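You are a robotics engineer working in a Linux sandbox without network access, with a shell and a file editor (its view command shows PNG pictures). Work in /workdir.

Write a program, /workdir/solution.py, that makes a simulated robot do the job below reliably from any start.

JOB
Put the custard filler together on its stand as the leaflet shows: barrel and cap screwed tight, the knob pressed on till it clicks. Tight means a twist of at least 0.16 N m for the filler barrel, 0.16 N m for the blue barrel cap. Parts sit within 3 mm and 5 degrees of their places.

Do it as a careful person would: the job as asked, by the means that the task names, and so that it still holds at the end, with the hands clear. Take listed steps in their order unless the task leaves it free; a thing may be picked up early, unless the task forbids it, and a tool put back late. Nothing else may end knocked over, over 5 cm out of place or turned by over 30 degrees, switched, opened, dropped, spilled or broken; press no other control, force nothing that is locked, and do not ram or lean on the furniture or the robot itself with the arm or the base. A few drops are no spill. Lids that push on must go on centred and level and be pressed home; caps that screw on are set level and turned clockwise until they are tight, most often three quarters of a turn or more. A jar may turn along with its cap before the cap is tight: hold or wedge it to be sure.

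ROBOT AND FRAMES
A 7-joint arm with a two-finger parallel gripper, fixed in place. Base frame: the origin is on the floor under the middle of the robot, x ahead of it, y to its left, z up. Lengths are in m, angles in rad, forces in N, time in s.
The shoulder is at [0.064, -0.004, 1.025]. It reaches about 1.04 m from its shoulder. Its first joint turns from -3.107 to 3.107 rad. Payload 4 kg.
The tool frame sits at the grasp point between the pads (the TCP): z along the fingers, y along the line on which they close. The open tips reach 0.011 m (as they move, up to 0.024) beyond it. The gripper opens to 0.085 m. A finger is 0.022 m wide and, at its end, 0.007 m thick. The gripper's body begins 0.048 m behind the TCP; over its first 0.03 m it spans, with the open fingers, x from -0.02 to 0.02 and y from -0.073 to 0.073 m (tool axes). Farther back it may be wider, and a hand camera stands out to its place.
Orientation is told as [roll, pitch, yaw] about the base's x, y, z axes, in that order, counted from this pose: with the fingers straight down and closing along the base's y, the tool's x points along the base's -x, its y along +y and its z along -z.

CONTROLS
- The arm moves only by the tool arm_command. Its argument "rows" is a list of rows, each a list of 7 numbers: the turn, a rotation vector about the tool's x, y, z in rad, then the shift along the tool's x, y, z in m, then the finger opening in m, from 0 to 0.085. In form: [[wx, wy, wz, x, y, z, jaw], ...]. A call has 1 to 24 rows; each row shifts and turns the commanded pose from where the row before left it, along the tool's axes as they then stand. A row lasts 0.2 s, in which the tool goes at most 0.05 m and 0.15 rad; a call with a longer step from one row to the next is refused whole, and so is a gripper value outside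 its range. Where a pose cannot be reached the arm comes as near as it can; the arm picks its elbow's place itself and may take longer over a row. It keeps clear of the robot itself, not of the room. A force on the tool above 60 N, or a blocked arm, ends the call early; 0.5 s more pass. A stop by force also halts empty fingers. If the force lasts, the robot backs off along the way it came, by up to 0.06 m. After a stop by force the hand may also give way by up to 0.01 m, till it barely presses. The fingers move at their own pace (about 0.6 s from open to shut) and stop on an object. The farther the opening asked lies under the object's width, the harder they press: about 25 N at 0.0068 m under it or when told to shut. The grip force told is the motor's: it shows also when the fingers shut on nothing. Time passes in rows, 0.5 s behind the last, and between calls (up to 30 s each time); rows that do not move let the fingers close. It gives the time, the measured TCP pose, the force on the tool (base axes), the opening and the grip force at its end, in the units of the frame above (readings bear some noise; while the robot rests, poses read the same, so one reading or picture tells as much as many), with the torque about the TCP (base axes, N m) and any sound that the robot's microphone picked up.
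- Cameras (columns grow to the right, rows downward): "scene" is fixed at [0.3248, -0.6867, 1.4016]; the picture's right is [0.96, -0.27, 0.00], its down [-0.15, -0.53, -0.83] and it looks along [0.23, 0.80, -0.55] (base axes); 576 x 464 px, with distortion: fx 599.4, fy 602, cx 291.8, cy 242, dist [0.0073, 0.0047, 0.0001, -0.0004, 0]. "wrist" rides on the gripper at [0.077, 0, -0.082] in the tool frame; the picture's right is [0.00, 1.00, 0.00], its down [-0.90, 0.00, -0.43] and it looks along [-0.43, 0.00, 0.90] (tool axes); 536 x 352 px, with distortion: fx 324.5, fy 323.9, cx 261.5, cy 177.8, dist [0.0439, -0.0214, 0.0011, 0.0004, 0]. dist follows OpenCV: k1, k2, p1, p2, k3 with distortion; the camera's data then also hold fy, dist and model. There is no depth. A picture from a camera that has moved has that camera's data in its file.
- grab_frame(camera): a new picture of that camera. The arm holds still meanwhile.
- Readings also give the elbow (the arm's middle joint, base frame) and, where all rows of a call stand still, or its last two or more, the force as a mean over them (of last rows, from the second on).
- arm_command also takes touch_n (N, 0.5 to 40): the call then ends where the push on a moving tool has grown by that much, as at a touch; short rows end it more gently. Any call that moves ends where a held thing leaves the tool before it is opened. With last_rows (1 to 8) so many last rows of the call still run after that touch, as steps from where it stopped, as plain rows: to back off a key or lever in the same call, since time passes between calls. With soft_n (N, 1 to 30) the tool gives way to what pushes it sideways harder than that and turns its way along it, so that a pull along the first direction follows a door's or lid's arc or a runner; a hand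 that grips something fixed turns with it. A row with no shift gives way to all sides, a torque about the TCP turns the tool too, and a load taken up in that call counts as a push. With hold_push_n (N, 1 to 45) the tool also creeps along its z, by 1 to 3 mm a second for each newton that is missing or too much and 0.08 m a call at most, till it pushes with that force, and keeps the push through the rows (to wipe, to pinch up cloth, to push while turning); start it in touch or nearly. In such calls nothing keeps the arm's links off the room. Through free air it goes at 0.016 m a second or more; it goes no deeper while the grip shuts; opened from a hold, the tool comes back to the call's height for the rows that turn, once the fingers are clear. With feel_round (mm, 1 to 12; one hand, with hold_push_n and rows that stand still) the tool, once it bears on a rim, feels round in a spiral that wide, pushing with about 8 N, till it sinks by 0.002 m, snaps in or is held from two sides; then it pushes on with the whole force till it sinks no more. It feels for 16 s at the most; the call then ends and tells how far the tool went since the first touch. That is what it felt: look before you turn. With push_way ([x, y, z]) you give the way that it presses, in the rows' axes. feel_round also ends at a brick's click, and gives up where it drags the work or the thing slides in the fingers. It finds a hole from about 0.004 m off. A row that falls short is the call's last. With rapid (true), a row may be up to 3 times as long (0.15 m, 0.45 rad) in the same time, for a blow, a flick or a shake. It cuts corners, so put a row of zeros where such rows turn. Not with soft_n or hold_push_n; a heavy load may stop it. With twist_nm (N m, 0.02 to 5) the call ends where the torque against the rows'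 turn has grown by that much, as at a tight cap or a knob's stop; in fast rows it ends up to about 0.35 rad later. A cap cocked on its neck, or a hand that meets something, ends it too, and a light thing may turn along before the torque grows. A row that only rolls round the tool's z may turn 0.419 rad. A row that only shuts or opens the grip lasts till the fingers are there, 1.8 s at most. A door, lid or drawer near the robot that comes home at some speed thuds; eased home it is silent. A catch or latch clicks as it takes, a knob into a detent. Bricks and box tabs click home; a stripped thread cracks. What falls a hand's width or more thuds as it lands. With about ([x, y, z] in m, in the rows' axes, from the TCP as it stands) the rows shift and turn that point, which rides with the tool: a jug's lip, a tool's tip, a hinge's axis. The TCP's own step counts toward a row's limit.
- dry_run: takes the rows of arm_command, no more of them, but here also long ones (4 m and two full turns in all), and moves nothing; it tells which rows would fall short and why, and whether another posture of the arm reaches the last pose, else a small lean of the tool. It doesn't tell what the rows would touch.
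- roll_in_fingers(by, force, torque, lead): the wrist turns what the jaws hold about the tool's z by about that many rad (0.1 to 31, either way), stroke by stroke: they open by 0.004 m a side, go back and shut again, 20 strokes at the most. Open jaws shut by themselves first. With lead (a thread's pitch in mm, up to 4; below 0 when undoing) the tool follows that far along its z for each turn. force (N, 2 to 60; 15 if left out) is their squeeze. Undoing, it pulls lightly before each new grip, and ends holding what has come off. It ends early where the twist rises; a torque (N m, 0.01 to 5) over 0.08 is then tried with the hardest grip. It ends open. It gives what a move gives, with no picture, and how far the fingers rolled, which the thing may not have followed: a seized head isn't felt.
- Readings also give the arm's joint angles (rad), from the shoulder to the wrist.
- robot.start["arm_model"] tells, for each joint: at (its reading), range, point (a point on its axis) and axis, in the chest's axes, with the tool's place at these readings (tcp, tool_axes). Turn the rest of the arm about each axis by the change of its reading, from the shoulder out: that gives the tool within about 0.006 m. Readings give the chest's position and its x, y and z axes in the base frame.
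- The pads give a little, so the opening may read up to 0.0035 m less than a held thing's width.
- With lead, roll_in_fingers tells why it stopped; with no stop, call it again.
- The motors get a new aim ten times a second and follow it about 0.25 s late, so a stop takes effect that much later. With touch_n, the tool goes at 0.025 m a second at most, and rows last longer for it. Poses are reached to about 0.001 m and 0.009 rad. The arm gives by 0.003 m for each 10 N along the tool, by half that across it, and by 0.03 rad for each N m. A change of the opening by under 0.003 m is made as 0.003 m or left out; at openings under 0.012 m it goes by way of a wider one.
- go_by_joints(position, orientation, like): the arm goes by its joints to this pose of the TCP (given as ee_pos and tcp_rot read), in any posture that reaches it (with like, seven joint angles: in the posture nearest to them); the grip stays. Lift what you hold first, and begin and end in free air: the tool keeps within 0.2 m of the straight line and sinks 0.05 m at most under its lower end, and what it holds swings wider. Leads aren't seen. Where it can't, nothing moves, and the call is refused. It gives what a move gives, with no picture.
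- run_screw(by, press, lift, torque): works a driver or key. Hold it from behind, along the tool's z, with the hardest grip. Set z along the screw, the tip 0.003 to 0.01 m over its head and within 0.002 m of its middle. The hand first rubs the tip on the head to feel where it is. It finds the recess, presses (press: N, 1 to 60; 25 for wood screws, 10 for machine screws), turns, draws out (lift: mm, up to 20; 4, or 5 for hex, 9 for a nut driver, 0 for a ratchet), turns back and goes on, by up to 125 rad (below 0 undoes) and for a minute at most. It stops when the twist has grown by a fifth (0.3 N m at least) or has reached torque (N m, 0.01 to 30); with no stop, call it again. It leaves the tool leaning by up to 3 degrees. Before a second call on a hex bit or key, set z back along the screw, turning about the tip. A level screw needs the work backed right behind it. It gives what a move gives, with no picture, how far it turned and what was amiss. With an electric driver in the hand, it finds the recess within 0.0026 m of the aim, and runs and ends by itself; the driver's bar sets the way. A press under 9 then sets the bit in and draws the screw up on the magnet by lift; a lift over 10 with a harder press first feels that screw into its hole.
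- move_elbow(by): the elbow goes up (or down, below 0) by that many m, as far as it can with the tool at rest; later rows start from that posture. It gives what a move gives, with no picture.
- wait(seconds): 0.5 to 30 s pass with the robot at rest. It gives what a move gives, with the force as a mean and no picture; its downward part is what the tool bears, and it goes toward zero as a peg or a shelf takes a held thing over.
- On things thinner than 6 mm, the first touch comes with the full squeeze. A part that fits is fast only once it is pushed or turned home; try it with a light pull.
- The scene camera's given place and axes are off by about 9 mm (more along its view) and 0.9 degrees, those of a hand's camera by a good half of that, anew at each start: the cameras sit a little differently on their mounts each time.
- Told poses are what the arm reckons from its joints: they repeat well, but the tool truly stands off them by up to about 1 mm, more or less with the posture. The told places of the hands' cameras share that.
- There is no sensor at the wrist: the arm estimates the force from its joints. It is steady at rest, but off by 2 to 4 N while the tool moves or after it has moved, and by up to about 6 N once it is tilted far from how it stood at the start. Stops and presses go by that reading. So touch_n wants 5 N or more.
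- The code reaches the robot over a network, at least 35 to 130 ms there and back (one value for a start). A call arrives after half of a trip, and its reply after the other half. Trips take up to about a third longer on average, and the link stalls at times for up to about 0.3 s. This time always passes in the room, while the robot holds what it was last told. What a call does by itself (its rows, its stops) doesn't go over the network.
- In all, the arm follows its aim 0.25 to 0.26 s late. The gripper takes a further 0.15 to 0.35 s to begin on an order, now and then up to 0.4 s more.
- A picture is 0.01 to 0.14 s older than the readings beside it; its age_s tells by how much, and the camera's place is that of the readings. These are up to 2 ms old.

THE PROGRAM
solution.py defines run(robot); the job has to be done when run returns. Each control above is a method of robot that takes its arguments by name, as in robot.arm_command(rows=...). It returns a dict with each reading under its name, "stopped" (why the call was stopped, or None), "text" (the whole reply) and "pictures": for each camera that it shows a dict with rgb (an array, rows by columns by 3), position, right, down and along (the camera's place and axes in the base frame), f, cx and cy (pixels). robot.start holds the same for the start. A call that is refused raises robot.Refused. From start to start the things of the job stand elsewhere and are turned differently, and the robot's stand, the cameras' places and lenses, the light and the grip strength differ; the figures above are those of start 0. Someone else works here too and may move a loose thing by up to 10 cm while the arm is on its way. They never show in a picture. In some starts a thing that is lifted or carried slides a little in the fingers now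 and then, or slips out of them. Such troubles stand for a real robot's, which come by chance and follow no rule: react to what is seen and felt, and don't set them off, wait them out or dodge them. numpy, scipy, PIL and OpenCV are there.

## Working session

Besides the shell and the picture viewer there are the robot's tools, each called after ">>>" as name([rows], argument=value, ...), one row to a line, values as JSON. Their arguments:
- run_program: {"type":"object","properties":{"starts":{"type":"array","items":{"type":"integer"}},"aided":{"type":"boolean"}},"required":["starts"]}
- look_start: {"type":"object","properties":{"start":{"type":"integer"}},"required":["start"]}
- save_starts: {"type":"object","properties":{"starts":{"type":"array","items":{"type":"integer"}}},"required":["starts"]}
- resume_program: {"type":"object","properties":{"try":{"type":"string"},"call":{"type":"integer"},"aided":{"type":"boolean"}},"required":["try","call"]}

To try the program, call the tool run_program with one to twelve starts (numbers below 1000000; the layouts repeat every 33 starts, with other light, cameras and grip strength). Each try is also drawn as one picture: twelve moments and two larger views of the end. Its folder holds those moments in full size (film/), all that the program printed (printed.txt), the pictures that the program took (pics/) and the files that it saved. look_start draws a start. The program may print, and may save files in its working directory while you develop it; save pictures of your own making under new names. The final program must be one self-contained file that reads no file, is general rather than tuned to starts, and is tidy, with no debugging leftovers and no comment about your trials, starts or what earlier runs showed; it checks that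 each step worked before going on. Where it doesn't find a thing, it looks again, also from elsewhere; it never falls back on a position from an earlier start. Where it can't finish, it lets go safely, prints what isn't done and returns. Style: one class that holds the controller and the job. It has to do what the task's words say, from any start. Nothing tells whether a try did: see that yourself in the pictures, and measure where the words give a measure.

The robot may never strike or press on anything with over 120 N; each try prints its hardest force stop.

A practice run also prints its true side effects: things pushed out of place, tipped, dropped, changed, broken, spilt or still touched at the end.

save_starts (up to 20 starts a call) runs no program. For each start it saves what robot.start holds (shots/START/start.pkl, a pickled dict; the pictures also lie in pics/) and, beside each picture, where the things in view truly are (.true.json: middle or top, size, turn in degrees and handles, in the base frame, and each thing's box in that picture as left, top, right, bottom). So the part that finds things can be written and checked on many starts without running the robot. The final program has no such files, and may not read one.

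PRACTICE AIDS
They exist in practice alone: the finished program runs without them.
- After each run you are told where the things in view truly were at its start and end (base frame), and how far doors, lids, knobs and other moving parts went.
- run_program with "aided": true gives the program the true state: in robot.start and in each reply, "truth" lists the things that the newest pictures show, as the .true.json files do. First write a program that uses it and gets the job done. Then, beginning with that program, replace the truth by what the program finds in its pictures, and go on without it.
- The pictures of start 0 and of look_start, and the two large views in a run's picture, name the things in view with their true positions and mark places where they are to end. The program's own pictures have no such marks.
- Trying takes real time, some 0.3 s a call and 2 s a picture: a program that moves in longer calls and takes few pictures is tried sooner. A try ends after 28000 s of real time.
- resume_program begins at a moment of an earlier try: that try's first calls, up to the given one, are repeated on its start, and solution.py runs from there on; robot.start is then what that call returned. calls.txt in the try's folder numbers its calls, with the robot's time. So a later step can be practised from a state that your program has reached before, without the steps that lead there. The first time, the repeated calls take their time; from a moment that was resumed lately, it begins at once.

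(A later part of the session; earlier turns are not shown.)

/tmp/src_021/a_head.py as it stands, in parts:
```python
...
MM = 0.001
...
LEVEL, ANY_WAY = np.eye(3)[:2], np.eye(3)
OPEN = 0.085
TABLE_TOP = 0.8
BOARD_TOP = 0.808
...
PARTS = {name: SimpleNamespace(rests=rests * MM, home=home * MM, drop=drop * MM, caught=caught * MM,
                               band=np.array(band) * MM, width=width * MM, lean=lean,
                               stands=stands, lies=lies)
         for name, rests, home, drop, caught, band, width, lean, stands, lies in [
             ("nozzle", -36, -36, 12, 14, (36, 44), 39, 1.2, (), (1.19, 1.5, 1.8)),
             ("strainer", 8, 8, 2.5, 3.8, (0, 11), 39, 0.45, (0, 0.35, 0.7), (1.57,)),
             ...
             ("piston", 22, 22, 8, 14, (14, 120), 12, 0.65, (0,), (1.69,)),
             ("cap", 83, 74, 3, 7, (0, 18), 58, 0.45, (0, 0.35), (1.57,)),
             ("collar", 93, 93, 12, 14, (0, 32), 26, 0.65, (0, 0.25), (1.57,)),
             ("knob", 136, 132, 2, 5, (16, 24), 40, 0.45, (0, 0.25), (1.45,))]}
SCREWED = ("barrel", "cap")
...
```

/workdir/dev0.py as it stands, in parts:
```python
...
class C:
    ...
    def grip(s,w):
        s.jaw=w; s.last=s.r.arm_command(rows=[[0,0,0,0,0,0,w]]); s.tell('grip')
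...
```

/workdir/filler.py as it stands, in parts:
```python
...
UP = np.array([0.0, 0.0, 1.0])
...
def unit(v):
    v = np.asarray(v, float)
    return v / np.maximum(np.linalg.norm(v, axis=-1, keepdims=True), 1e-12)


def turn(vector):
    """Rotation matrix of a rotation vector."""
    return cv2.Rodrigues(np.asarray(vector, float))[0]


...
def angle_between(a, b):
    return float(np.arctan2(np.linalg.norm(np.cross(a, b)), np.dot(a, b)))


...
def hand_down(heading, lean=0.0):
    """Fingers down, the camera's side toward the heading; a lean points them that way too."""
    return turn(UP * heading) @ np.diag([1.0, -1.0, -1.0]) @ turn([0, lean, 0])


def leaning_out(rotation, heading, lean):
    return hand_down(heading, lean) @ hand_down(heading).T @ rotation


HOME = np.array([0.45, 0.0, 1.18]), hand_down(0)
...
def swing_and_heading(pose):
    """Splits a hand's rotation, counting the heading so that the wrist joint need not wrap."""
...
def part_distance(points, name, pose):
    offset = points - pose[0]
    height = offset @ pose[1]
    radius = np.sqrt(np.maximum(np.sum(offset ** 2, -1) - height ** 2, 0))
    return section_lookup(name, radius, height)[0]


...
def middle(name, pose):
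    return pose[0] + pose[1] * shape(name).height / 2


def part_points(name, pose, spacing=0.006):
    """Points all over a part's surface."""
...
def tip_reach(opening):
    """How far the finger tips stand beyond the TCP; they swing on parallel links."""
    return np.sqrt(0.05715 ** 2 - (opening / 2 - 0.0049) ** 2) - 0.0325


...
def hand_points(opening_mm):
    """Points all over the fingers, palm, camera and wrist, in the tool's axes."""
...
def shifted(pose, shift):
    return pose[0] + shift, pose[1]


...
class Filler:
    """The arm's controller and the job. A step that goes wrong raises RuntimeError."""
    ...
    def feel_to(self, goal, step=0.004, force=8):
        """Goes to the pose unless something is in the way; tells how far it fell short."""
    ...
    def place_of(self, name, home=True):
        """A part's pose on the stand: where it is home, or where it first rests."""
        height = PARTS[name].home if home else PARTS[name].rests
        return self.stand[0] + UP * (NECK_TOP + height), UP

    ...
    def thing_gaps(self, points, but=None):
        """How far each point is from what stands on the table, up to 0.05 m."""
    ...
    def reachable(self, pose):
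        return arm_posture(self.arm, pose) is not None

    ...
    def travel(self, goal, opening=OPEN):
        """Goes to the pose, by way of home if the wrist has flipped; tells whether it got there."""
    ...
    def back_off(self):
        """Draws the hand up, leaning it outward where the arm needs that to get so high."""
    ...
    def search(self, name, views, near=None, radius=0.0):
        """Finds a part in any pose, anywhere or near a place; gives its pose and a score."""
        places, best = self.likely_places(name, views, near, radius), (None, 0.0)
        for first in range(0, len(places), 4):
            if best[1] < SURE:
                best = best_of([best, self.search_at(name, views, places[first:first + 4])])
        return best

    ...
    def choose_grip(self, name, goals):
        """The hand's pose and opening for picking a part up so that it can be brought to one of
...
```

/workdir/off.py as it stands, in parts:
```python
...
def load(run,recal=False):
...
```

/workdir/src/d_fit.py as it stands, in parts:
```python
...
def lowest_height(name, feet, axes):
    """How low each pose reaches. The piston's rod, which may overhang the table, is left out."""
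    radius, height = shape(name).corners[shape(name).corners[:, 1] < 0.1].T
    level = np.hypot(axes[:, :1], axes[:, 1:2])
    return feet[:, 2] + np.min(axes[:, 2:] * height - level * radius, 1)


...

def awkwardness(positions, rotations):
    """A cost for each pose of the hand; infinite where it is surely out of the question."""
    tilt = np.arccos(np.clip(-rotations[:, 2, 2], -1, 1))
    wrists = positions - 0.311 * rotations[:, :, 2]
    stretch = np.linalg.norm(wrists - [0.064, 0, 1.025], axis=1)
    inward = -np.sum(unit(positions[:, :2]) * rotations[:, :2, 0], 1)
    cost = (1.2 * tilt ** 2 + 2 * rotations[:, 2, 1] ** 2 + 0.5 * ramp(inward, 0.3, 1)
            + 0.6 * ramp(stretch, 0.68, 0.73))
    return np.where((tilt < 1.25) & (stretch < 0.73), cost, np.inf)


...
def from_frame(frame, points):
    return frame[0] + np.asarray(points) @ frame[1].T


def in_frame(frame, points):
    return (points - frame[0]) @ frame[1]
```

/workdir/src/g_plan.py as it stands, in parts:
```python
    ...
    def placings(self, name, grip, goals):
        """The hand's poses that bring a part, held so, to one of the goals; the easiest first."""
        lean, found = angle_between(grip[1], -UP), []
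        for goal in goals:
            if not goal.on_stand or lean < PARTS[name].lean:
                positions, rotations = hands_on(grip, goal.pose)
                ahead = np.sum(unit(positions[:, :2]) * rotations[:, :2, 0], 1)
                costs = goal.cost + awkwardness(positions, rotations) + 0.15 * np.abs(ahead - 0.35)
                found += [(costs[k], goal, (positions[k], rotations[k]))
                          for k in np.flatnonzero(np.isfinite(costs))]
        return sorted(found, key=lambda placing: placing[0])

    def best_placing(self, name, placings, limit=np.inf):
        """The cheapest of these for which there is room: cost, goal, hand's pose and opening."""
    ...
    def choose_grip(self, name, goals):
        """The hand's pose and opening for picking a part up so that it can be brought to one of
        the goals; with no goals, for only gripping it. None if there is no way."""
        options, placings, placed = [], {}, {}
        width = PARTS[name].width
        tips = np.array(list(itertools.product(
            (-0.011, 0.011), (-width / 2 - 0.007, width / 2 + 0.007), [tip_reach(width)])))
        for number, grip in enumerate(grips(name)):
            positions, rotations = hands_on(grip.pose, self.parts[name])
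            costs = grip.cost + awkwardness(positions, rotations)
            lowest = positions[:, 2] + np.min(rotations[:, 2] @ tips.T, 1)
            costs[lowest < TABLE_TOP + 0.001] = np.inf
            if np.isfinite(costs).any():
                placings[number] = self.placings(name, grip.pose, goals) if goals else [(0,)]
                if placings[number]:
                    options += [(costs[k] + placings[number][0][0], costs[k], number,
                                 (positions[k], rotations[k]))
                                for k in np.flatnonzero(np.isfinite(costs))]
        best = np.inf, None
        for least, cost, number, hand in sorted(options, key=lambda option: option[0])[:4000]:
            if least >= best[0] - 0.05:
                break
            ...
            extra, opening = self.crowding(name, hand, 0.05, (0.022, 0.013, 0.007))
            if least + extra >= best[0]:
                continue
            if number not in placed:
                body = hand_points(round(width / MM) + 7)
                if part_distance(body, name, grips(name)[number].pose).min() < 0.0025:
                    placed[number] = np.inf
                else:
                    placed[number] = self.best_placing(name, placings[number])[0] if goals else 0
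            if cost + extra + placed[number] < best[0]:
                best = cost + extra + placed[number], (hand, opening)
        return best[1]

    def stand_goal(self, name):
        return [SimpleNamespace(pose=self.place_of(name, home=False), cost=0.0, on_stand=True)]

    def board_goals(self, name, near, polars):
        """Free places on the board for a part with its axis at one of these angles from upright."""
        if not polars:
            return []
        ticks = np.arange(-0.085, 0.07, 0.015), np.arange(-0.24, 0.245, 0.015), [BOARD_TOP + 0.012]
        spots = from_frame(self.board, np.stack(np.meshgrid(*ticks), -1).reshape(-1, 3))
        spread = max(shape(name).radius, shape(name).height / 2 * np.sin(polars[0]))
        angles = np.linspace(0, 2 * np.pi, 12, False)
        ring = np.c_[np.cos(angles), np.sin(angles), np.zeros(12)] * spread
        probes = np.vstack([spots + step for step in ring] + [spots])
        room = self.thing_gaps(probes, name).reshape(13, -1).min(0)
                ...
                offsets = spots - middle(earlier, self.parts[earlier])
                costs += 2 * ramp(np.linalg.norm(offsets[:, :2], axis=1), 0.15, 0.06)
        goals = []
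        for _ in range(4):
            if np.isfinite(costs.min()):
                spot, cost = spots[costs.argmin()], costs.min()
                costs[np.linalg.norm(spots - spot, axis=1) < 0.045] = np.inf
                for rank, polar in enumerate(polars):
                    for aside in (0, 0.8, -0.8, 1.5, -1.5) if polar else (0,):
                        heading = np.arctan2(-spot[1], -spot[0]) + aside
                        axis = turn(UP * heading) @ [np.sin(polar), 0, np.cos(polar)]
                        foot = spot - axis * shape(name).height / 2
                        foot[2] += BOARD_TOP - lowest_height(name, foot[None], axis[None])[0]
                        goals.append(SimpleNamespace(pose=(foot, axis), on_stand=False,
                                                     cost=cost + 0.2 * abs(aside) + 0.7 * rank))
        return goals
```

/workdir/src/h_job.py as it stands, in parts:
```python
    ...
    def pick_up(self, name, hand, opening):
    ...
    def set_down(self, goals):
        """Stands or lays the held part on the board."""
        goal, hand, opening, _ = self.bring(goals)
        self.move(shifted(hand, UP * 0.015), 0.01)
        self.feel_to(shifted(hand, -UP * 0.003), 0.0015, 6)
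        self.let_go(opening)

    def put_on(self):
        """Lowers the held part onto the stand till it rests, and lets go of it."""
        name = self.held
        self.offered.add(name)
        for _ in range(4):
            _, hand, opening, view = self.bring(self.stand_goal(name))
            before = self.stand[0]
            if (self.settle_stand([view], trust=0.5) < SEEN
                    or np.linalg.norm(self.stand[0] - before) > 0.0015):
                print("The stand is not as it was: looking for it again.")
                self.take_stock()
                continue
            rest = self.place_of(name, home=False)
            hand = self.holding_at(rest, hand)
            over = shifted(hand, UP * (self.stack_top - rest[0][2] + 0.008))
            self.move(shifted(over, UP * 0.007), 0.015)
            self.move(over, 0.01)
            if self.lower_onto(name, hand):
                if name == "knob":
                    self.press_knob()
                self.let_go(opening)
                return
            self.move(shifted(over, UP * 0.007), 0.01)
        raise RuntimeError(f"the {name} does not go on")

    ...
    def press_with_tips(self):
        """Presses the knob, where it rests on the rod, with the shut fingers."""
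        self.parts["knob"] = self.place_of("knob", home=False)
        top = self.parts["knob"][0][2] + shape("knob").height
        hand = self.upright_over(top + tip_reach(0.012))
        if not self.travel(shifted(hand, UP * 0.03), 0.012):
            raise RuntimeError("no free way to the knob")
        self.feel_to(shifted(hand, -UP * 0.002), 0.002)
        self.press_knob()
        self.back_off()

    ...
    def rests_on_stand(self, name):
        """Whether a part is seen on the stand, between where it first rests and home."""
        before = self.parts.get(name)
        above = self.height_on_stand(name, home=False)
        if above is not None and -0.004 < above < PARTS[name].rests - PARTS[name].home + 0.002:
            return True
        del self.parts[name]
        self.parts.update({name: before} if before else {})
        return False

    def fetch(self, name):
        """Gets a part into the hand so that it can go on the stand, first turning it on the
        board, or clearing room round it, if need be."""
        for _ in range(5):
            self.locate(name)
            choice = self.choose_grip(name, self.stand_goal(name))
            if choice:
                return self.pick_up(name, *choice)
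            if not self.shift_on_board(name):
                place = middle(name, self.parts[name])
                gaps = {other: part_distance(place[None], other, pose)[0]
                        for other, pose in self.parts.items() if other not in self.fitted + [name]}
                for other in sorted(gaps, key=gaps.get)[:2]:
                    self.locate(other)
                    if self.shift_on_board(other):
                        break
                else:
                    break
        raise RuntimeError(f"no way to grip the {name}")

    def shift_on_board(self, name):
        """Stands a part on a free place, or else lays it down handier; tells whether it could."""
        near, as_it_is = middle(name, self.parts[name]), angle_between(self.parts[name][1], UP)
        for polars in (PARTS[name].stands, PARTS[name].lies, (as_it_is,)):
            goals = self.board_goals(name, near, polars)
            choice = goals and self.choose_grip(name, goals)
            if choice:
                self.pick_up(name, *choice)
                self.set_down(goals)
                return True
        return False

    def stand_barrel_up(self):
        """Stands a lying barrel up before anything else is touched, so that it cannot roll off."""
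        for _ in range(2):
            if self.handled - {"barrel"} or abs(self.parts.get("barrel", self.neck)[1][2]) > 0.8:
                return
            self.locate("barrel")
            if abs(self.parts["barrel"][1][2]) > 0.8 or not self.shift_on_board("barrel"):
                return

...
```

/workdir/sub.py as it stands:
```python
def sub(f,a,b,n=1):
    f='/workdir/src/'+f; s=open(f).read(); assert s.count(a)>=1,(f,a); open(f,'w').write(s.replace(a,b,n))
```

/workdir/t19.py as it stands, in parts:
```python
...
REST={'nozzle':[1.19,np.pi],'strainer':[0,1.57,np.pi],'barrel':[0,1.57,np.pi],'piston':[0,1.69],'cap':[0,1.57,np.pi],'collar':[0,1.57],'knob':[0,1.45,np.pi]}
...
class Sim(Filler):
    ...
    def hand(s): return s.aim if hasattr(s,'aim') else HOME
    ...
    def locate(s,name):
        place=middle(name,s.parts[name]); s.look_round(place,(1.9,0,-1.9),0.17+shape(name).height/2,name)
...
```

```bash
cd /workdir && python - <<'EOF'
import re,glob,numpy as np,collections
H=dict(nozzle=.875,strainer=.899,barrel=.923,piston=.969,cap=.9695,collar=.995,knob=1.034)
R=collections.defaultdict(list); N=collections.defaultdict(list)
for f in glob.glob('runs/018_*/log.txt')+glob.glob('runs/021_*/log.txt')+glob.glob('runs/023_*/log.txt'):
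    for l in open(f):
        m=re.search(r'check (\w+) (\S+) (\[.*\]) \(\[(.*?)\], (\d+)\)',l)
        if not m: continue
        z=float(m[4].split(',')[2]); tr=(z-H[m[1]])*1000
        S=[float(x) for x in re.findall(r's(\d\.\d\d)',m[3])]
        if m[2]=='None':
            if abs(tr)<11: N[m[1]].append((f[5:-8],tr,m[5],S))
        else: R[m[1]].append((float(m[2])-tr,max(S[:3]),tr))
for n,v in R.items():
    v=np.array(v); print(n,len(v),'err',np.percentile(v[:,0],[0,5,50,95,100]).round(1),'support',np.percentile(v[:,1],[0,5,50]).round(2),'true',sorted(set(v[:,2].round().tolist())))
print(dict(N))
EOF
sed -n '/FAULT drop nozzle/,/===== strainer/p' runs/023_start80/log.txt | cut -c1-180; grep -B12 "cannot be put" runs/023_start91/log.txt | cut -c1-180;  grep -B8 -A12 "no free way" runs/023_start91/log.txt | cut -c1-180
```

```text
nozzle 35 err [-1.6 -1.2 -0.5  0.3  1.1] support [0.52 0.55 0.71] true [0.0]
strainer 35 err [-0.7 -0.7  0.   0.8  1.1] support [0.66 0.69 0.72] true [0.0]
barrel 69 err [-1.2 -1.  -0.3  0.4  0.9] support [0.44 0.46 0.53] true [0.0, 9.0]
piston 35 err [-0.9 -0.8  0.1  1.1  2.2] support [0.5  0.56 0.65] true [0.0]
cap 66 err [-1.9 -1.8 -0.7  0.3  1. ] support [0.48 0.52 0.62] true [-1.0, 0.0, 8.0, 9.0]
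collar 33 err [-0.8 -0.4  0.3  1.1  1.7] support [0.52 0.54 0.68] true [0.0]
knob 41 err [-0.7 -0.4  0.1  0.9  1.2] support [0.37 0.43 0.56] true [0.0, 1.0]
{'strainer': [('023_start77', 4.0000000000000036, '14', [0.38, 0.46, 0.39, 0.76])], 'nozzle': [('023_start92', 9.000000000000007, '17', [0.42, 0.48, 0.46, 0.82]), ('023_start80', 10.000000000000009, '18', [0.39, 0.38, 0.4, 0.56])]}
FAULT drop nozzle 0.007835094308109388
Setback: the nozzle slipped out of the fingers.
123 t213 free hand None
155 t250   stand noz d[ 0.7 -2.2  0. ] 0.0d s0.44 [ 5.1 -1.9]
171 t295   stand noz d[-0.3 -0.3  0. ] 0.0d s0.32 [ 4.7 -2.2]
171 t295 found noz 10.9mm,-6d !!, str 0.8mm,2d, bar 1.4mm,1d, pis 0.8mm,0d, cap 1.2mm,4d, col 0.9mm,1d, kno 1.4mm,3d board [ 0.68 -0.02] 0.0 0.0 stand [ 0.685 -0.022]
171 t295 ===== nozzle
179 t309 check nozzle None ['noz d[-0.7 -0.3  2. ] 0.0d s0.39', 'noz d[-1.  -0.2  2.3] 0.0d s0.38', 'noz d[-1.   0.6 -0.2] 0.0d s0.40', 'noz d[-3.9  1.9 -0.1] 16.4d s0.56'] ([0.68,
191 t323   search noz 1.1mm,1d 0.71 s0.40 4.4s 3
191 t323   search pis 0.7mm,0d 0.63 s0.23 2.9s 3
191 t323 located noz 1.1mm,1d
191 t323 grip nozzle goals 1 lean 16 tilt 3 head -32 foot [-11.025  -0.     55.204] open 61 2.4s
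197 t340   reach noz d[-0.8 -0.   0. ] 0.0d s0.63
205 t349   held ['noz d[-0.6 -2.1  5.4] 4.0d s0.42'] 0.1 noz 1.5mm,-1d
205 t349   stand nec d[ 0.8 -0.6  0. ] 0.0d s0.20 [ 4.7 -2.2]
The stand is not as it was: looking for it again.
234 t384   stand nec d[-0.   3.1  0. ] 0.0d s0.54 [-0.3  0.9]
234 t384 found noz NONE, str 0.7mm,2d, bar 1.0mm,1d, pis 1.1mm,0d, cap 0.9mm,1d, col 0.9mm,2d, kno 1.0mm,1d board [ 0.682 -0.022] 0.0 0.0 stand [ 0.68  -0.019]
238 t413   held ['noz d[ 0.2 -0.1  5.7] 4.1d s0.38'] 0.1 noz 0.9mm,0d
238 t413   stand nec d[-0.1 -0.8  0. ] 0.0d s0.44 [-0.4  0.5]
242 t421   lower nozzle True [-0.  -0.2  1.2] 2 calls
253 t435 check nozzle -1.0 ['noz d[-0.1  0.2 -1. ] 0.0d s0.54', 'noz d[-0.1  0.1 -5.5] 0.0d s0.54', 'noz d[ 0.1 -0.3 -1. ] 0.0d s0.35', 'noz d[-0.1  0.  -0.1] 0.3d s0.56'] ([0.68, 
253 t435 ===== strainer
398 t726 grip piston goals 1 lean 8 tilt 8 head -100 foot [-15.031   0.    113.588] open 34 0.7s
404 t740   reach pis d[0.4 0.2 0. ] 0.0d s0.70
413 t750   held ['pis d[-1.5  2.9 -6.7] 2.3d s0.58'] 0.4 pis 0.9mm,0d
413 t750   stand bar d[0.2 0.3 0. ] 0.0d s0.55 [ 0.8 -0.4]
418 t761   lower piston True [0.3 0.1 0.3] 3 calls
429 t776 check piston 0.8 ['pis d[-0.1 -0.4  0.8] 0.0d s0.59', 'pis d[-0.1 -0.4 -3.6] 0.0d s0.59', 'pis d[-0.1 -0.7 -3.4] 0.0d s0.46', 'pis d[ 0.1 -0.2  0. ] 0.3d s0.60'] ([0.68, -
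429 t776 ===== cap
442 t792   search cap 0.7mm,-0d 0.85 s0.60 3.5s 3
442 t792 located cap 0.7mm,-0d
442 t792 grip cap goals 1 lean 8 tilt 22 head -1 foot [-1.253 -0.    22.232] open 80 3.3s
448 t809   reach cap d[-0.1  0.4  0. ] 0.0d s0.71
457 t820   held ['cap d[0.3 0.3 1. ] 0.9d s0.56'] 5.8 cap 1.3mm,-1d
Setback: the cap cannot be put there as it is held.
731 t1314 check knob None ['kno d[0.1 0.3 2.1] 0.0d s0.16', 'kno d[ 0.3 -0.2  1.6] 0.0d s0.18', 'kno d[ 0.  -0.1 -2.9] 0.0d s0.20', 'kno d[ 0.1 -0.   0.1] 1.1d s0.21'] ([0.807, -0.
740 t1326   search kno 0.7mm,-0d 0.75 s0.31 1.2s 2
740 t1326 located kno 0.7mm,-0d
740 t1326 NO grip knob 1 0.1s
740 t1326 NO grip knob 24 0.9s
740 t1326 NO grip knob 20 1.0s
740 t1326 grip knob goals 20 lean 180 tilt 20 head -1 foot [-0.    -0.    -0.881] open 62 1.4s
747 t1341   reach kno d[-0.1  0.   0. ] 0.0d s0.59
Setback: no free way with the knob.
750 t1346 free hand knob
756 t1354   held ['kno d[ 0.3 -3.4  4. ] 3.0d s0.67'] 0.1 kno 0.5mm,-0d
792 t1403   stand col d[ 0.2 -0.1  0. ] 0.0d s0.70 [ 0.  -0.4]
792 t1403 found kno 1.5mm,-0d board [ 0.682 -0.07 ] 0.0 0.0 stand [ 0.681 -0.07 ]
792 t1403 ===== knob
800 t1420 check knob None ['kno d[-0.6 -0.2  1.1] 0.0d s0.17', 'kno d[ 0.6 -0.4  1.1] 0.0d s0.18', 'kno d[ 0.1 -0.2 -3.2] 0.0d s0.19', 'kno d[ 0.3 -0.1 -0.4] 1.1d s0.17'] ([0.594, 
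812 t1435   search kno 1.1mm,-1d 0.84 s0.64 2.5s 3
812 t1435 located kno 1.1mm,-1d
812 t1435 NO grip knob 1 0.1s
812 t1435 NO grip knob 24 0.9s
812 t1435 grip knob goals 20 lean 145 tilt 34 head 90 foot [-11.472  -0.      2.736] open 62 0.9s
820 t1455   reach kno d[ 0.1 -0.4  0. ] 0.0d s0.57
```

```bash
cd /workdir && cat t19.py; sed -n '/FAULT drop nozzle/,$p' runs/023_start76/log.txt | grep -v "  search\|  stand" | cut -c1-150 | head -50; cat > t29.py <<'EOF'
from off import *
import copy
for run,name in (('023_start66','knob'),('023_start76','nozzle')):
    D=pickle.load(open(f'runs/{run}/shots.pkl','rb')); c=Filler(SimpleNamespace(start=D['start']))
    ks=[k for k,v in sorted(D['states'].items()) if v[0]=='fit_on '+name]; st=D['states'][ks[1]][1]; c.__dict__.update(st); p=c.parts[name]
    print(run,ks[:3],middle(name,p),p[1],c.board[0])
    for dy in (-0.2,-0.15,-0.1,-0.05,0,0.05,0.1,0.15,0.2):
        c.parts[name]=shifted(p,[0,dy,0]); t=time.time(); r=c.choose_grip(name,None)
        print(dy,r and (round(np.degrees(angle_between(r[0][1][:,2],-UP))),round(np.degrees(swing_and_heading(r[0])[1]))),'%.1f'%(time.time()-t))
EOF
OMP_NUM_THREADS=1 timeout 500 python t29.py
```

```text
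"""kinematic test of the planner: parts in random resting poses"""
from off import *
from multiprocessing import Pool
import copy
cv2.setNumThreads(1)
class Rob:
    class Refused(Exception): pass
    def __init__(s,start): s.start=start
    def dry_run(s,**k): return {'text':''}
REST={'nozzle':[1.19,np.pi],'strainer':[0,1.57,np.pi],'barrel':[0,1.57,np.pi],'piston':[0,1.69],'cap':[0,1.57,np.pi],'collar':[0,1.57],'knob':[0,1.45,np.pi]}
def rest_pose(c,name,centre,polar,heading):
    axis=np.array([np.sin(polar)*np.cos(heading),np.sin(polar)*np.sin(heading),np.cos(polar)])
    foot=np.r_[centre[:2],0.85]-axis*shape(name).height/2
    for _ in range(4):
        foot=foot-UP*c.floor_gap(part_points(name,(foot,axis),0.003))
    return foot,axis
class Sim(Filler):
    @property
    def hand(s): return s.aim if hasattr(s,'aim') else HOME
    def move(s,goal,*a,**k): s.aim=goal; return True
    def swing_to(s,goal): s.aim=goal; return True
    def set_jaw(s,o): s.jaw=o
    def rest(s,*a): pass
    def gripping(s,n): return True
    def look(s): return None
    def measure_grip(s,v): return 0
    def locate(s,name):
        place=middle(name,s.parts[name]); s.look_round(place,(1.9,0,-1.9),0.17+shape(name).height/2,name)
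        if hasattr(filler,'right_way_up'): s.parts[name]=filler.right_way_up(name,s.parts[name])
    def reach_for(s,name,hand,opening):
        if not s.travel(shifted(hand,0.05*way_up(hand[1])),opening): raise RuntimeError('no free way')
        s.aim=hand; s.log.append(f"{name[:3]}{np.degrees(angle_between(s.parts[name][1],UP)):.0f}/t{np.degrees(angle_between(hand[1][:,2],-UP)):.0f}")
    def set_down(s,goals):
        name=s.held; super().set_down(goals); foot,axis=s.parts[name]; polar=angle_between(axis,UP)
        new=min(REST[name],key=lambda p:abs(p-polar))
        s.parts[name]=rest_pose(s,name,middle(name,(foot,axis)),new,np.arctan2(axis[1],axis[0]))
STATES={}
for run in sorted(glob.glob('runs/016_*')):
    D=pickle.load(open(run+'/shots.pkl','rb')); seen=set()
    for n,(label,st) in sorted(D['states'].items()):
        if label.startswith('fit_on') and label not in seen and len(st['parts'])==7:
            seen.add(label); STATES.setdefault(label[7:],[]).append((run,st))
    START=D['start']; START.pop('pictures',None); del D
def case(name,polar,seed):
    rng=np.random.default_rng([seed,int(polar*10),len(name)]); run,st=STATES[name][rng.integers(len(STATES[name]))]
    c=Sim(Rob(START)); c.__dict__.update({k:v for k,v in copy.deepcopy(st).items() if k in('arm','board','stand','parts','fitted')}); c.log=[]; c.aim=HOME
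    old=middle(name,c.parts[name])
    while True:
        centre=old+(c.stand[0]-old)*rng.uniform(0,1)**2+rng.normal(0,0.05,3)
        pose=rest_pose(c,name,centre,polar,rng.uniform(0,7))
        if c.thing_gaps(part_points(name,pose),name).min()>0.001 and in_frame(c.board,centre)[0]>-0.2: break
    c.parts[name]=pose; return c,run
def job(a):
    name,polar,seed=a; c,run=case(name,polar,seed); pose=c.parts[name]; t=time.time()
    gap=c.thing_gaps(part_points(name,pose),name).min()
    try:
        c.fetch(name); c.bring(c.stand_goal(name)); out='ok'
    except RuntimeError as e: out=str(e)
    return name,polar,seed,out,c.log,time.time()-t,f"{run[14:]} at {in_frame(c.board,middle(name,pose))[:2].round(3)} r{np.linalg.norm(pose[0][:2]):.2f} gap {gap*1000:.0f}"
if __name__=='__main__':
    names=sys.argv[2].split(',') if len(sys.argv)>2 else PARTS
    cases=[(n,p,s) for n in names for p in REST[n] for s in range(int(sys.argv[1]))]
    with Pool(2) as p:
        for k,g in itertools.groupby(p.imap(job,cases),key=lambda r:r[:2]):
            g=list(g); ok=[r for r in g if r[3]=='ok']
            print(k[0],round(k[1],2),f'{len(ok)}/{len(g)} picks',np.bincount([len(r[4]) for r in ok]),'t %.0f'%np.mean([r[5] for r in g]),flush=True)
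            for r in g:
                if r[3]!='ok' and os.environ.get('V'): print('    ',r[2],r[6],r[3],r[4][:5],flush=True)
FAULT drop nozzle 0.009173917490573547
Setback: the nozzle slipped out of the fingers.
128 t231 free hand None
160 t272 found noz 3.3mm,1d !!, str 1.7mm,1d, bar 1.5mm,0d, pis 1.1mm,-0d, cap 1.0mm,2d, col 1.1mm,1d, kno 1.4mm,1d board [ 0.628 -0.02 ] 0.0 0.0 stan
160 t272 ===== nozzle
168 t311 check nozzle None ['noz d[-0.3 -0.2 -2.5] 0.0d s0.28', 'noz d[ 0.2  1.1 -3.2] 0.0d s0.30', 'noz d[-0.1  0.6 -0.6] 0.0d s0.21', 'noz d[-0.5 -1
181 t327 located noz 0.5mm,1d
181 t327 NO grip nozzle 1 1.3s
181 t327 NO grip nozzle 60 10.3s
181 t327 NO grip nozzle 20 6.1s
193 t352 located col 0.6mm,0d
193 t352 grip collar goals 24 lean 0 tilt 0 head -120 foot [ 0.     0.    27.073] open 48 0.7s
200 t370   reach col d[0.2 0.  0. ] 0.0d s0.72
207 t382   held ['col d[0.6 1.3 0.7] 0.8d s0.73'] 0.5 col 0.7mm,0d
224 t406 located noz 0.6mm,0d
224 t406 NO grip nozzle 1 2.6s
224 t406 NO grip nozzle 60 24.5s
224 t406 NO grip nozzle 20 6.5s
236 t432 located kno 0.6mm,0d
236 t432 grip knob goals 24 lean 0 tilt 0 head -120 foot [ 0.     0.    33.619] open 62 2.4s
243 t453   reach kno d[0.1 0.  0. ] 0.0d s0.62
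250 t464   held ['kno d[-0.2 -0.1 -1.1] 1.9d s0.52'] 0.3 kno 0.8mm,0d
268 t491 located noz 0.6mm,1d
268 t491 NO grip nozzle 1 0.5s
268 t491 NO grip nozzle 60 5.7s
268 t491 NO grip nozzle 20 2.8s
280 t515 located col 0.4mm,0d
280 t515 grip collar goals 24 lean 0 tilt 0 head -120 foot [ 0.     0.    27.073] open 48 0.8s
287 t534   reach col d[ 0.1 -0.2  0. ] 0.0d s0.74
294 t545   held ['col d[0.3 0.8 0.9] 2.5d s0.72'] 0.6 col 0.6mm,0d
311 t570 located noz 0.5mm,1d
311 t570 NO grip nozzle 1 0.4s
311 t570 NO grip nozzle 60 4.8s
311 t570 NO grip nozzle 20 2.1s
323 t592 located col 1.0mm,0d
323 t592 grip collar goals 24 lean 0 tilt 0 head -120 foot [ 0.     0.    27.073] open 48 0.7s
330 t610   reach col d[0.3 0.1 0. ] 0.0d s0.72
337 t622   held ['col d[-0.2  0.3 -0.2] 0.6d s0.72'] 0.5 col 0.6mm,-1d
354 t646 located noz 0.7mm,0d
354 t646 NO grip nozzle 1 0.3s
354 t646 NO grip nozzle 60 7.0s
354 t646 NO grip nozzle 20 3.5s
366 t672 located col 0.8mm,0d
366 t672 grip collar goals 24 lean 0 tilt 0 head -120 foot [ 0.     0.    27.073] open 48 1.2s
373 t692   reach col d[0.1 0.2 0. ] 0.0d s0.72
380 t702   held ['col d[0.9 1.6 2. ] 0.9d s0.68'] 0.4 col 0.7mm,0d
Setback: no way to grip the nozzle.
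384 t711 free hand None
416 t750 found noz 1.4mm,1d, str 1.6mm,1d, bar 0.9mm,0d, pis 1.5mm,0d, cap 1.0mm,2d, col 1.0mm,1d, kno 1.3mm,1d board [ 0.63  -0.022] 0.0 0.0 stand [ 
416 t750 ===== nozzle
023_start66 [669, 737, 781] [0.7614 0.035  0.8225] [ 0.8765  0.0176 -0.4811] [0.63  0.026 0.   ]
-0.2 (26, 1) 0.5
-0.15 (26, 1) 0.7
-0.1 (26, 1) 0.8
-0.05 None 0.9
0 None 0.9
0.05 None 0.8
0.1 (26, 1) 0.8
0.15 (26, 1) 0.7
0.2 (26, 1) 0.7
023_start76 [97, 160, 416] [ 0.7479 -0.0619  0.8222] [0.4405 0.8442 0.3055] [ 0.628 -0.02   0.   ]
-0.2 None 0.5
-0.15 None 0.6
-0.1 None 0.6
-0.05 None 0.7
0 None 0.8
0.05 None 0.8
0.1 None 0.9
0.15 None 0.7
0.2 None 0.5
```

```bash
cd /workdir && cat > /tmp/e1.py <<'EOF'
import sys; sys.path.insert(0,'/workdir')
from sub import sub
# tolerance
sub('h_job.py','''        if above is not None and -0.004 < above < PARTS[name].rests - PARTS[name].home + 0.002:
            return True''','''        slack = 0.007 if name == "piston" else 0.003    # a plain rod shows its height poorly
        if above is not None and -0.004 < above < PARTS[name].rests - PARTS[name].home + slack:
            return True''')
# tilted release
sub('a_head.py','(0, 18), 58, 0.45, (0, 0.35), (1.57,))','(0, 18), 58, 0.45, (0, 0.35, 0.85), (1.57,))')
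sub('a_head.py','40, 0.45, (0, 0.25), (1.45,))','40, 0.45, (0, 0.25, 0.55), (1.45,))')
sub('d_fit.py','def awkwardness(positions, rotations):','def awkwardness(positions, rotations, most_tilt=1.25):')
sub('d_fit.py','(tilt < 1.25)','(tilt < most_tilt)')
sub('g_plan.py','''                costs = goal.cost + awkwardness(positions, rotations) + 0.15 * np.abs(ahead - 0.35)''',
'''                costs = (goal.cost + awkwardness(positions, rotations, 1.25 + 8 * goal.fall)
                         + 0.15 * np.abs(ahead - 0.35))''')
sub('g_plan.py','''        return [SimpleNamespace(pose=self.place_of(name, home=False), cost=0.0, on_stand=True)]''',
'''        rest = self.place_of(name, home=False)
        return [SimpleNamespace(pose=rest, cost=0.0, on_stand=True, fall=0.0)]''')
sub('g_plan.py','''                    for aside in (0, 0.8, -0.8, 1.5, -1.5) if polar else (0,):
''','''                    asides = (0, 0.8, -0.8, 1.5, -1.5) if polar else (0,)
                    falls = (0, 0.02, 0.04) if rank == 2 and polar < 1 else (0,)
                    for aside, fall in itertools.product(asides, falls):
''')
sub('g_plan.py','''                        foot[2] += BOARD_TOP - lowest_height(name, foot[None], axis[None])[0]
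                        goals.append(SimpleNamespace(pose=(foot, axis), on_stand=False,
                                                     cost=cost + 0.2 * abs(aside) + 0.7 * rank))''',
'''                        foot[2] += BOARD_TOP + fall - lowest_height(name, foot[None], axis[None])[0]
                        goals.append(SimpleNamespace(
                            pose=(foot, axis), on_stand=False, fall=fall,
                            cost=cost + 0.2 * abs(aside) + 0.7 * rank + 40 * fall))''')
sub('g_plan.py','''        """Free places on the board for a part with its axis at one of these angles from upright."""''',
'''        """Free places on the board for a part with its axis at one of these angles from upright.
        At the steepest angle from which it rights itself, it may also be left a short fall."""''')
# choose_grip always has goals
sub('g_plan.py','''the goals; with no goals, for only gripping it. None if there is no way."""''','''the goals; None if there is no way."""''')
sub('g_plan.py',"self.placings(name, grip.pose, goals) if goals else [(0,)]","self.placings(name, grip.pose, goals)")
sub('g_plan.py',"self.best_placing(name, placings[number])[0] if goals else 0","self.best_placing(name, placings[number])[0]")
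s=open('/workdir/src/g_plan.py').read().rstrip('\n')
s+='''

    def choose_shift(self, name):
        """A grip and the goals for standing a part on a free place, or else for laying it down
        handier; None if there is no way."""
        near, as_it_is = middle(name, self.parts[name]), angle_between(self.parts[name][1], UP)
        for polars in (PARTS[name].stands, PARTS[name].lies, (as_it_is,)):
            goals = self.board_goals(name, near, polars)
            choice = goals and self.choose_grip(name, goals)
            if choice:
                return choice, goals
        return None

    def sweeps(self, name):
        """Level shifts that would take a part to more room, the best first."""
        place, surface = middle(name, self.parts[name]), part_points(name, self.parts[name])
        least, found = min(self.thing_gaps(surface, name).min(), 0) - 0.003, []
        for angle, length in itertools.product(np.arange(16) * np.pi / 8, (0.04, 0.07, 0.11)):
            shift = self.board[1] @ turn(UP * angle)[:, 0] * length
            gaps = [self.thing_gaps(surface + u * shift, name).min() for u in (0.25, 0.5, 0.75, 1)]
            x, y, _ = in_frame(self.board, place + shift)
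            if min(gaps) > least and x > -0.15 and abs(y) < 0.27:
                apart = np.linalg.norm((place + shift - self.stand[0])[:2])
                found.append((gaps[-1] + 0.2 * min(apart, 0.22), shift))
        return [shift for _, shift in sorted(found, key=lambda option: -option[0])]

    def choose_sweep(self, name):
        """The hand's pose behind a part, and the shift by which its shut fingers sweep the part
        to more room; None if there is no way."""
        place, points = middle(name, self.parts[name]), hand_points(round(SHUT / MM))
        headings = np.arange(8) * np.pi / 4
        rotations = np.array([hand_down(heading) for heading in headings] + [
            leaning_out(hand_down(heading), toward, lean)
            for heading, toward, lean in itertools.product(headings, headings, (0.4, 0.8))])
        costs = awkwardness(np.tile(place, (len(rotations), 1)), rotations)
        rotations = rotations[np.argsort(costs)[:np.isfinite(costs).sum()]]
        for shift, rotation, back in itertools.product(
                self.sweeps(name)[:12], rotations, (0.024, 0.032, 0.042, 0.06, 0.075)):
            start = place - back * unit(shift) - rotation[:, 2] * tip_reach(SHUT)
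            start[2] = BOARD_TOP + 0.003 - np.min(points @ rotation[2])
            stroke, body = shift + unit(shift) * 0.005, from_frame((start, rotation), points)
            if (all(self.thing_gaps(body + UP * lift).min() > 0.002 for lift in (0, 0.02, 0.05))
                    and part_distance(body + unit(shift) * 0.02, name, self.parts[name]).min() < 0
                    and all(self.thing_gaps(body + u * stroke, name).min() > 0.002
                            for u in (0.25, 0.5, 0.75, 1))
                    and all(self.reachable((start + step, rotation))
                            for step in (UP * 0.05, stroke))):
                return (start, rotation), stroke
        return None

'''
open('/workdir/src/g_plan.py','w').write(s)
sub('a_head.py','OPEN = 0.085\n','OPEN, SHUT = 0.085, 0.012\n')
sub('h_job.py','tip_reach(0.012))','tip_reach(SHUT))')
sub('h_job.py','UP * 0.03), 0.012):','UP * 0.03), SHUT):')
s=open('/workdir/src/h_job.py').read()
a=s.index('    def fetch(self'); b=s.index('    def stand_barrel_up')
s=s[:a]+'''    def fetch(self, name):
        """Gets a part into the hand so that it can go on the stand, first turning it on the
        board, or getting room round it, if need be."""
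        for _ in range(6):
            self.locate(name)
            choice = self.choose_grip(name, self.stand_goal(name))
            if choice:
                return self.pick_up(name, *choice)
            if not (self.shift_on_board(name) or self.make_room(name) or self.sweep_out(name)):
                break
        raise RuntimeError(f"no way to grip the {name}")

    def shift_on_board(self, name):
        """Stands a part on a free place, or else lays it down handier; tells whether it could."""
        plan = self.choose_shift(name)
        if plan:
            self.pick_up(name, *plan[0])
            self.set_down(plan[1])
        return bool(plan)

    def make_room(self, name):
        """Moves a part's neighbour away, if loose parts are what keeps the hand off it; tells
        whether it did."""
        parts, place = self.parts, middle(name, self.parts[name])
        self.parts = {other: parts[other] for other in self.fitted + [name]}
        would_help = self.choose_grip(name, self.stand_goal(name)) or self.choose_shift(name)
        gaps = {other: part_distance(place[None], other, pose)[0]
                for other, pose in parts.items() if other not in self.parts}
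        self.parts = parts
        for other in sorted(gaps, key=gaps.get)[:2] if would_help else ():
            self.locate(other)
            if self.shift_on_board(other):
                return True
        return False

    def sweep_out(self, name):
        """Gently sweeps a part out of a corner with the shut fingers; tells whether it could."""
        plan = self.choose_sweep(name)
        if not plan or not self.travel(shifted(plan[0], UP * 0.05), SHUT):
            return False
        start, stroke = plan
        self.handled.add(name)
        if self.feel_to(start) < 0.003:
            self.feel_to(shifted(start, stroke))
            self.parts[name] = shifted(self.parts[name], 0.9 * (self.hand[0] - start[0]))
        self.back_off()
        return True

'''+s[b:]
open('/workdir/src/h_job.py','w').write(s)
EOF
python /tmp/e1.py && ./build.sh && python - <<'EOF'
s=open('/workdir/t19.py').read()
s=s.replace("'cap':[0,1.57,np.pi]","'cap':[0,np.pi]").replace("        new=min(REST[name],key=lambda p:abs(p-polar))\n","        new=min(REST[name],key=lambda p:abs(p-polar))\n        if name=='cap': new=0 if polar<1.05 else np.pi\n        s.log.append('>%.0f,h%.0f,t%.0f'%(np.degrees(polar),1000*(lowest_height(name,foot[None],axis[None])[0]-BOARD_TOP),np.degrees(angle_between(s.aim[1][:,2],-UP))))\n")
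s=s.replace("    def set_down(s,goals):","    def feel_to(s,goal,*a): s.aim=goal; return 0\n    def sweep_out(s,name):\n        t=time.time(); r=super().sweep_out(name); s.log.append('sweep %s %.0fs'%(r,time.time()-t)); return r\n    def set_down(s,goals):")
s=s.replace("c.aim=HOME\n","c.aim=HOME; c.reading={**c.reading,'joint angles':[1]*7}\n",1).replace("if r[3]!='ok' and os.environ.get('V')","if (r[3]!='ok' or os.environ.get('V')=='2') and os.environ.get('V')").replace("r[4][:5]","r[4][:7]")
open('/workdir/t19.py','w').write(s)
EOF
V=2 OMP_NUM_THREADS=1 timeout 550 python t19.py 6 cap
```

```text
cap 0 6/6 picks [0 6] t 2
     0 3 at [-0.017  0.115] r0.58 gap 10 ok ['cap0/t0']
     1 5 at [-0.047  0.138] r0.64 gap 38 ok ['cap0/t8']
     2 11 at [-0.066  0.22 ] r0.53 gap 50 ok ['cap0/t0']
     3 14 at [-0.092 -0.027] r0.59 gap 9 ok ['cap0/t16']
     4 15 at [-0.187  0.142] r0.55 gap 50 ok ['cap0/t16']
     5 3 at [-0.03   0.162] r0.58 gap 41 ok ['cap0/t0']
cap 3.14 6/6 picks [0 0 0 6] t 7
     0 15 at [-0.135  0.07 ] r0.60 gap 50 ok ['cap180/t45', '>49,h37,t87', 'cap0/t16']
     1 25 at [-0.16   0.076] r0.52 gap 50 ok ['cap180/t45', '>49,h37,t87', 'cap0/t8']
     2 26 at [-0.12  -0.004] r0.57 gap 36 ok ['cap180/t45', '>49,h37,t87', 'cap0/t8']
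     3 26 at [-0.127  0.029] r0.55 gap 44 ok ['cap180/t45', '>49,h37,t87', 'cap0/t8']
     4 11 at [-0.059  0.236] r0.54 gap 50 ok ['cap180/t45', '>49,h37,t87', 'cap0/t0']
     5 15 at [-0.151  0.089] r0.58 gap 50 ok ['cap180/t45', '>49,h37,t87', 'cap0/t16']
```

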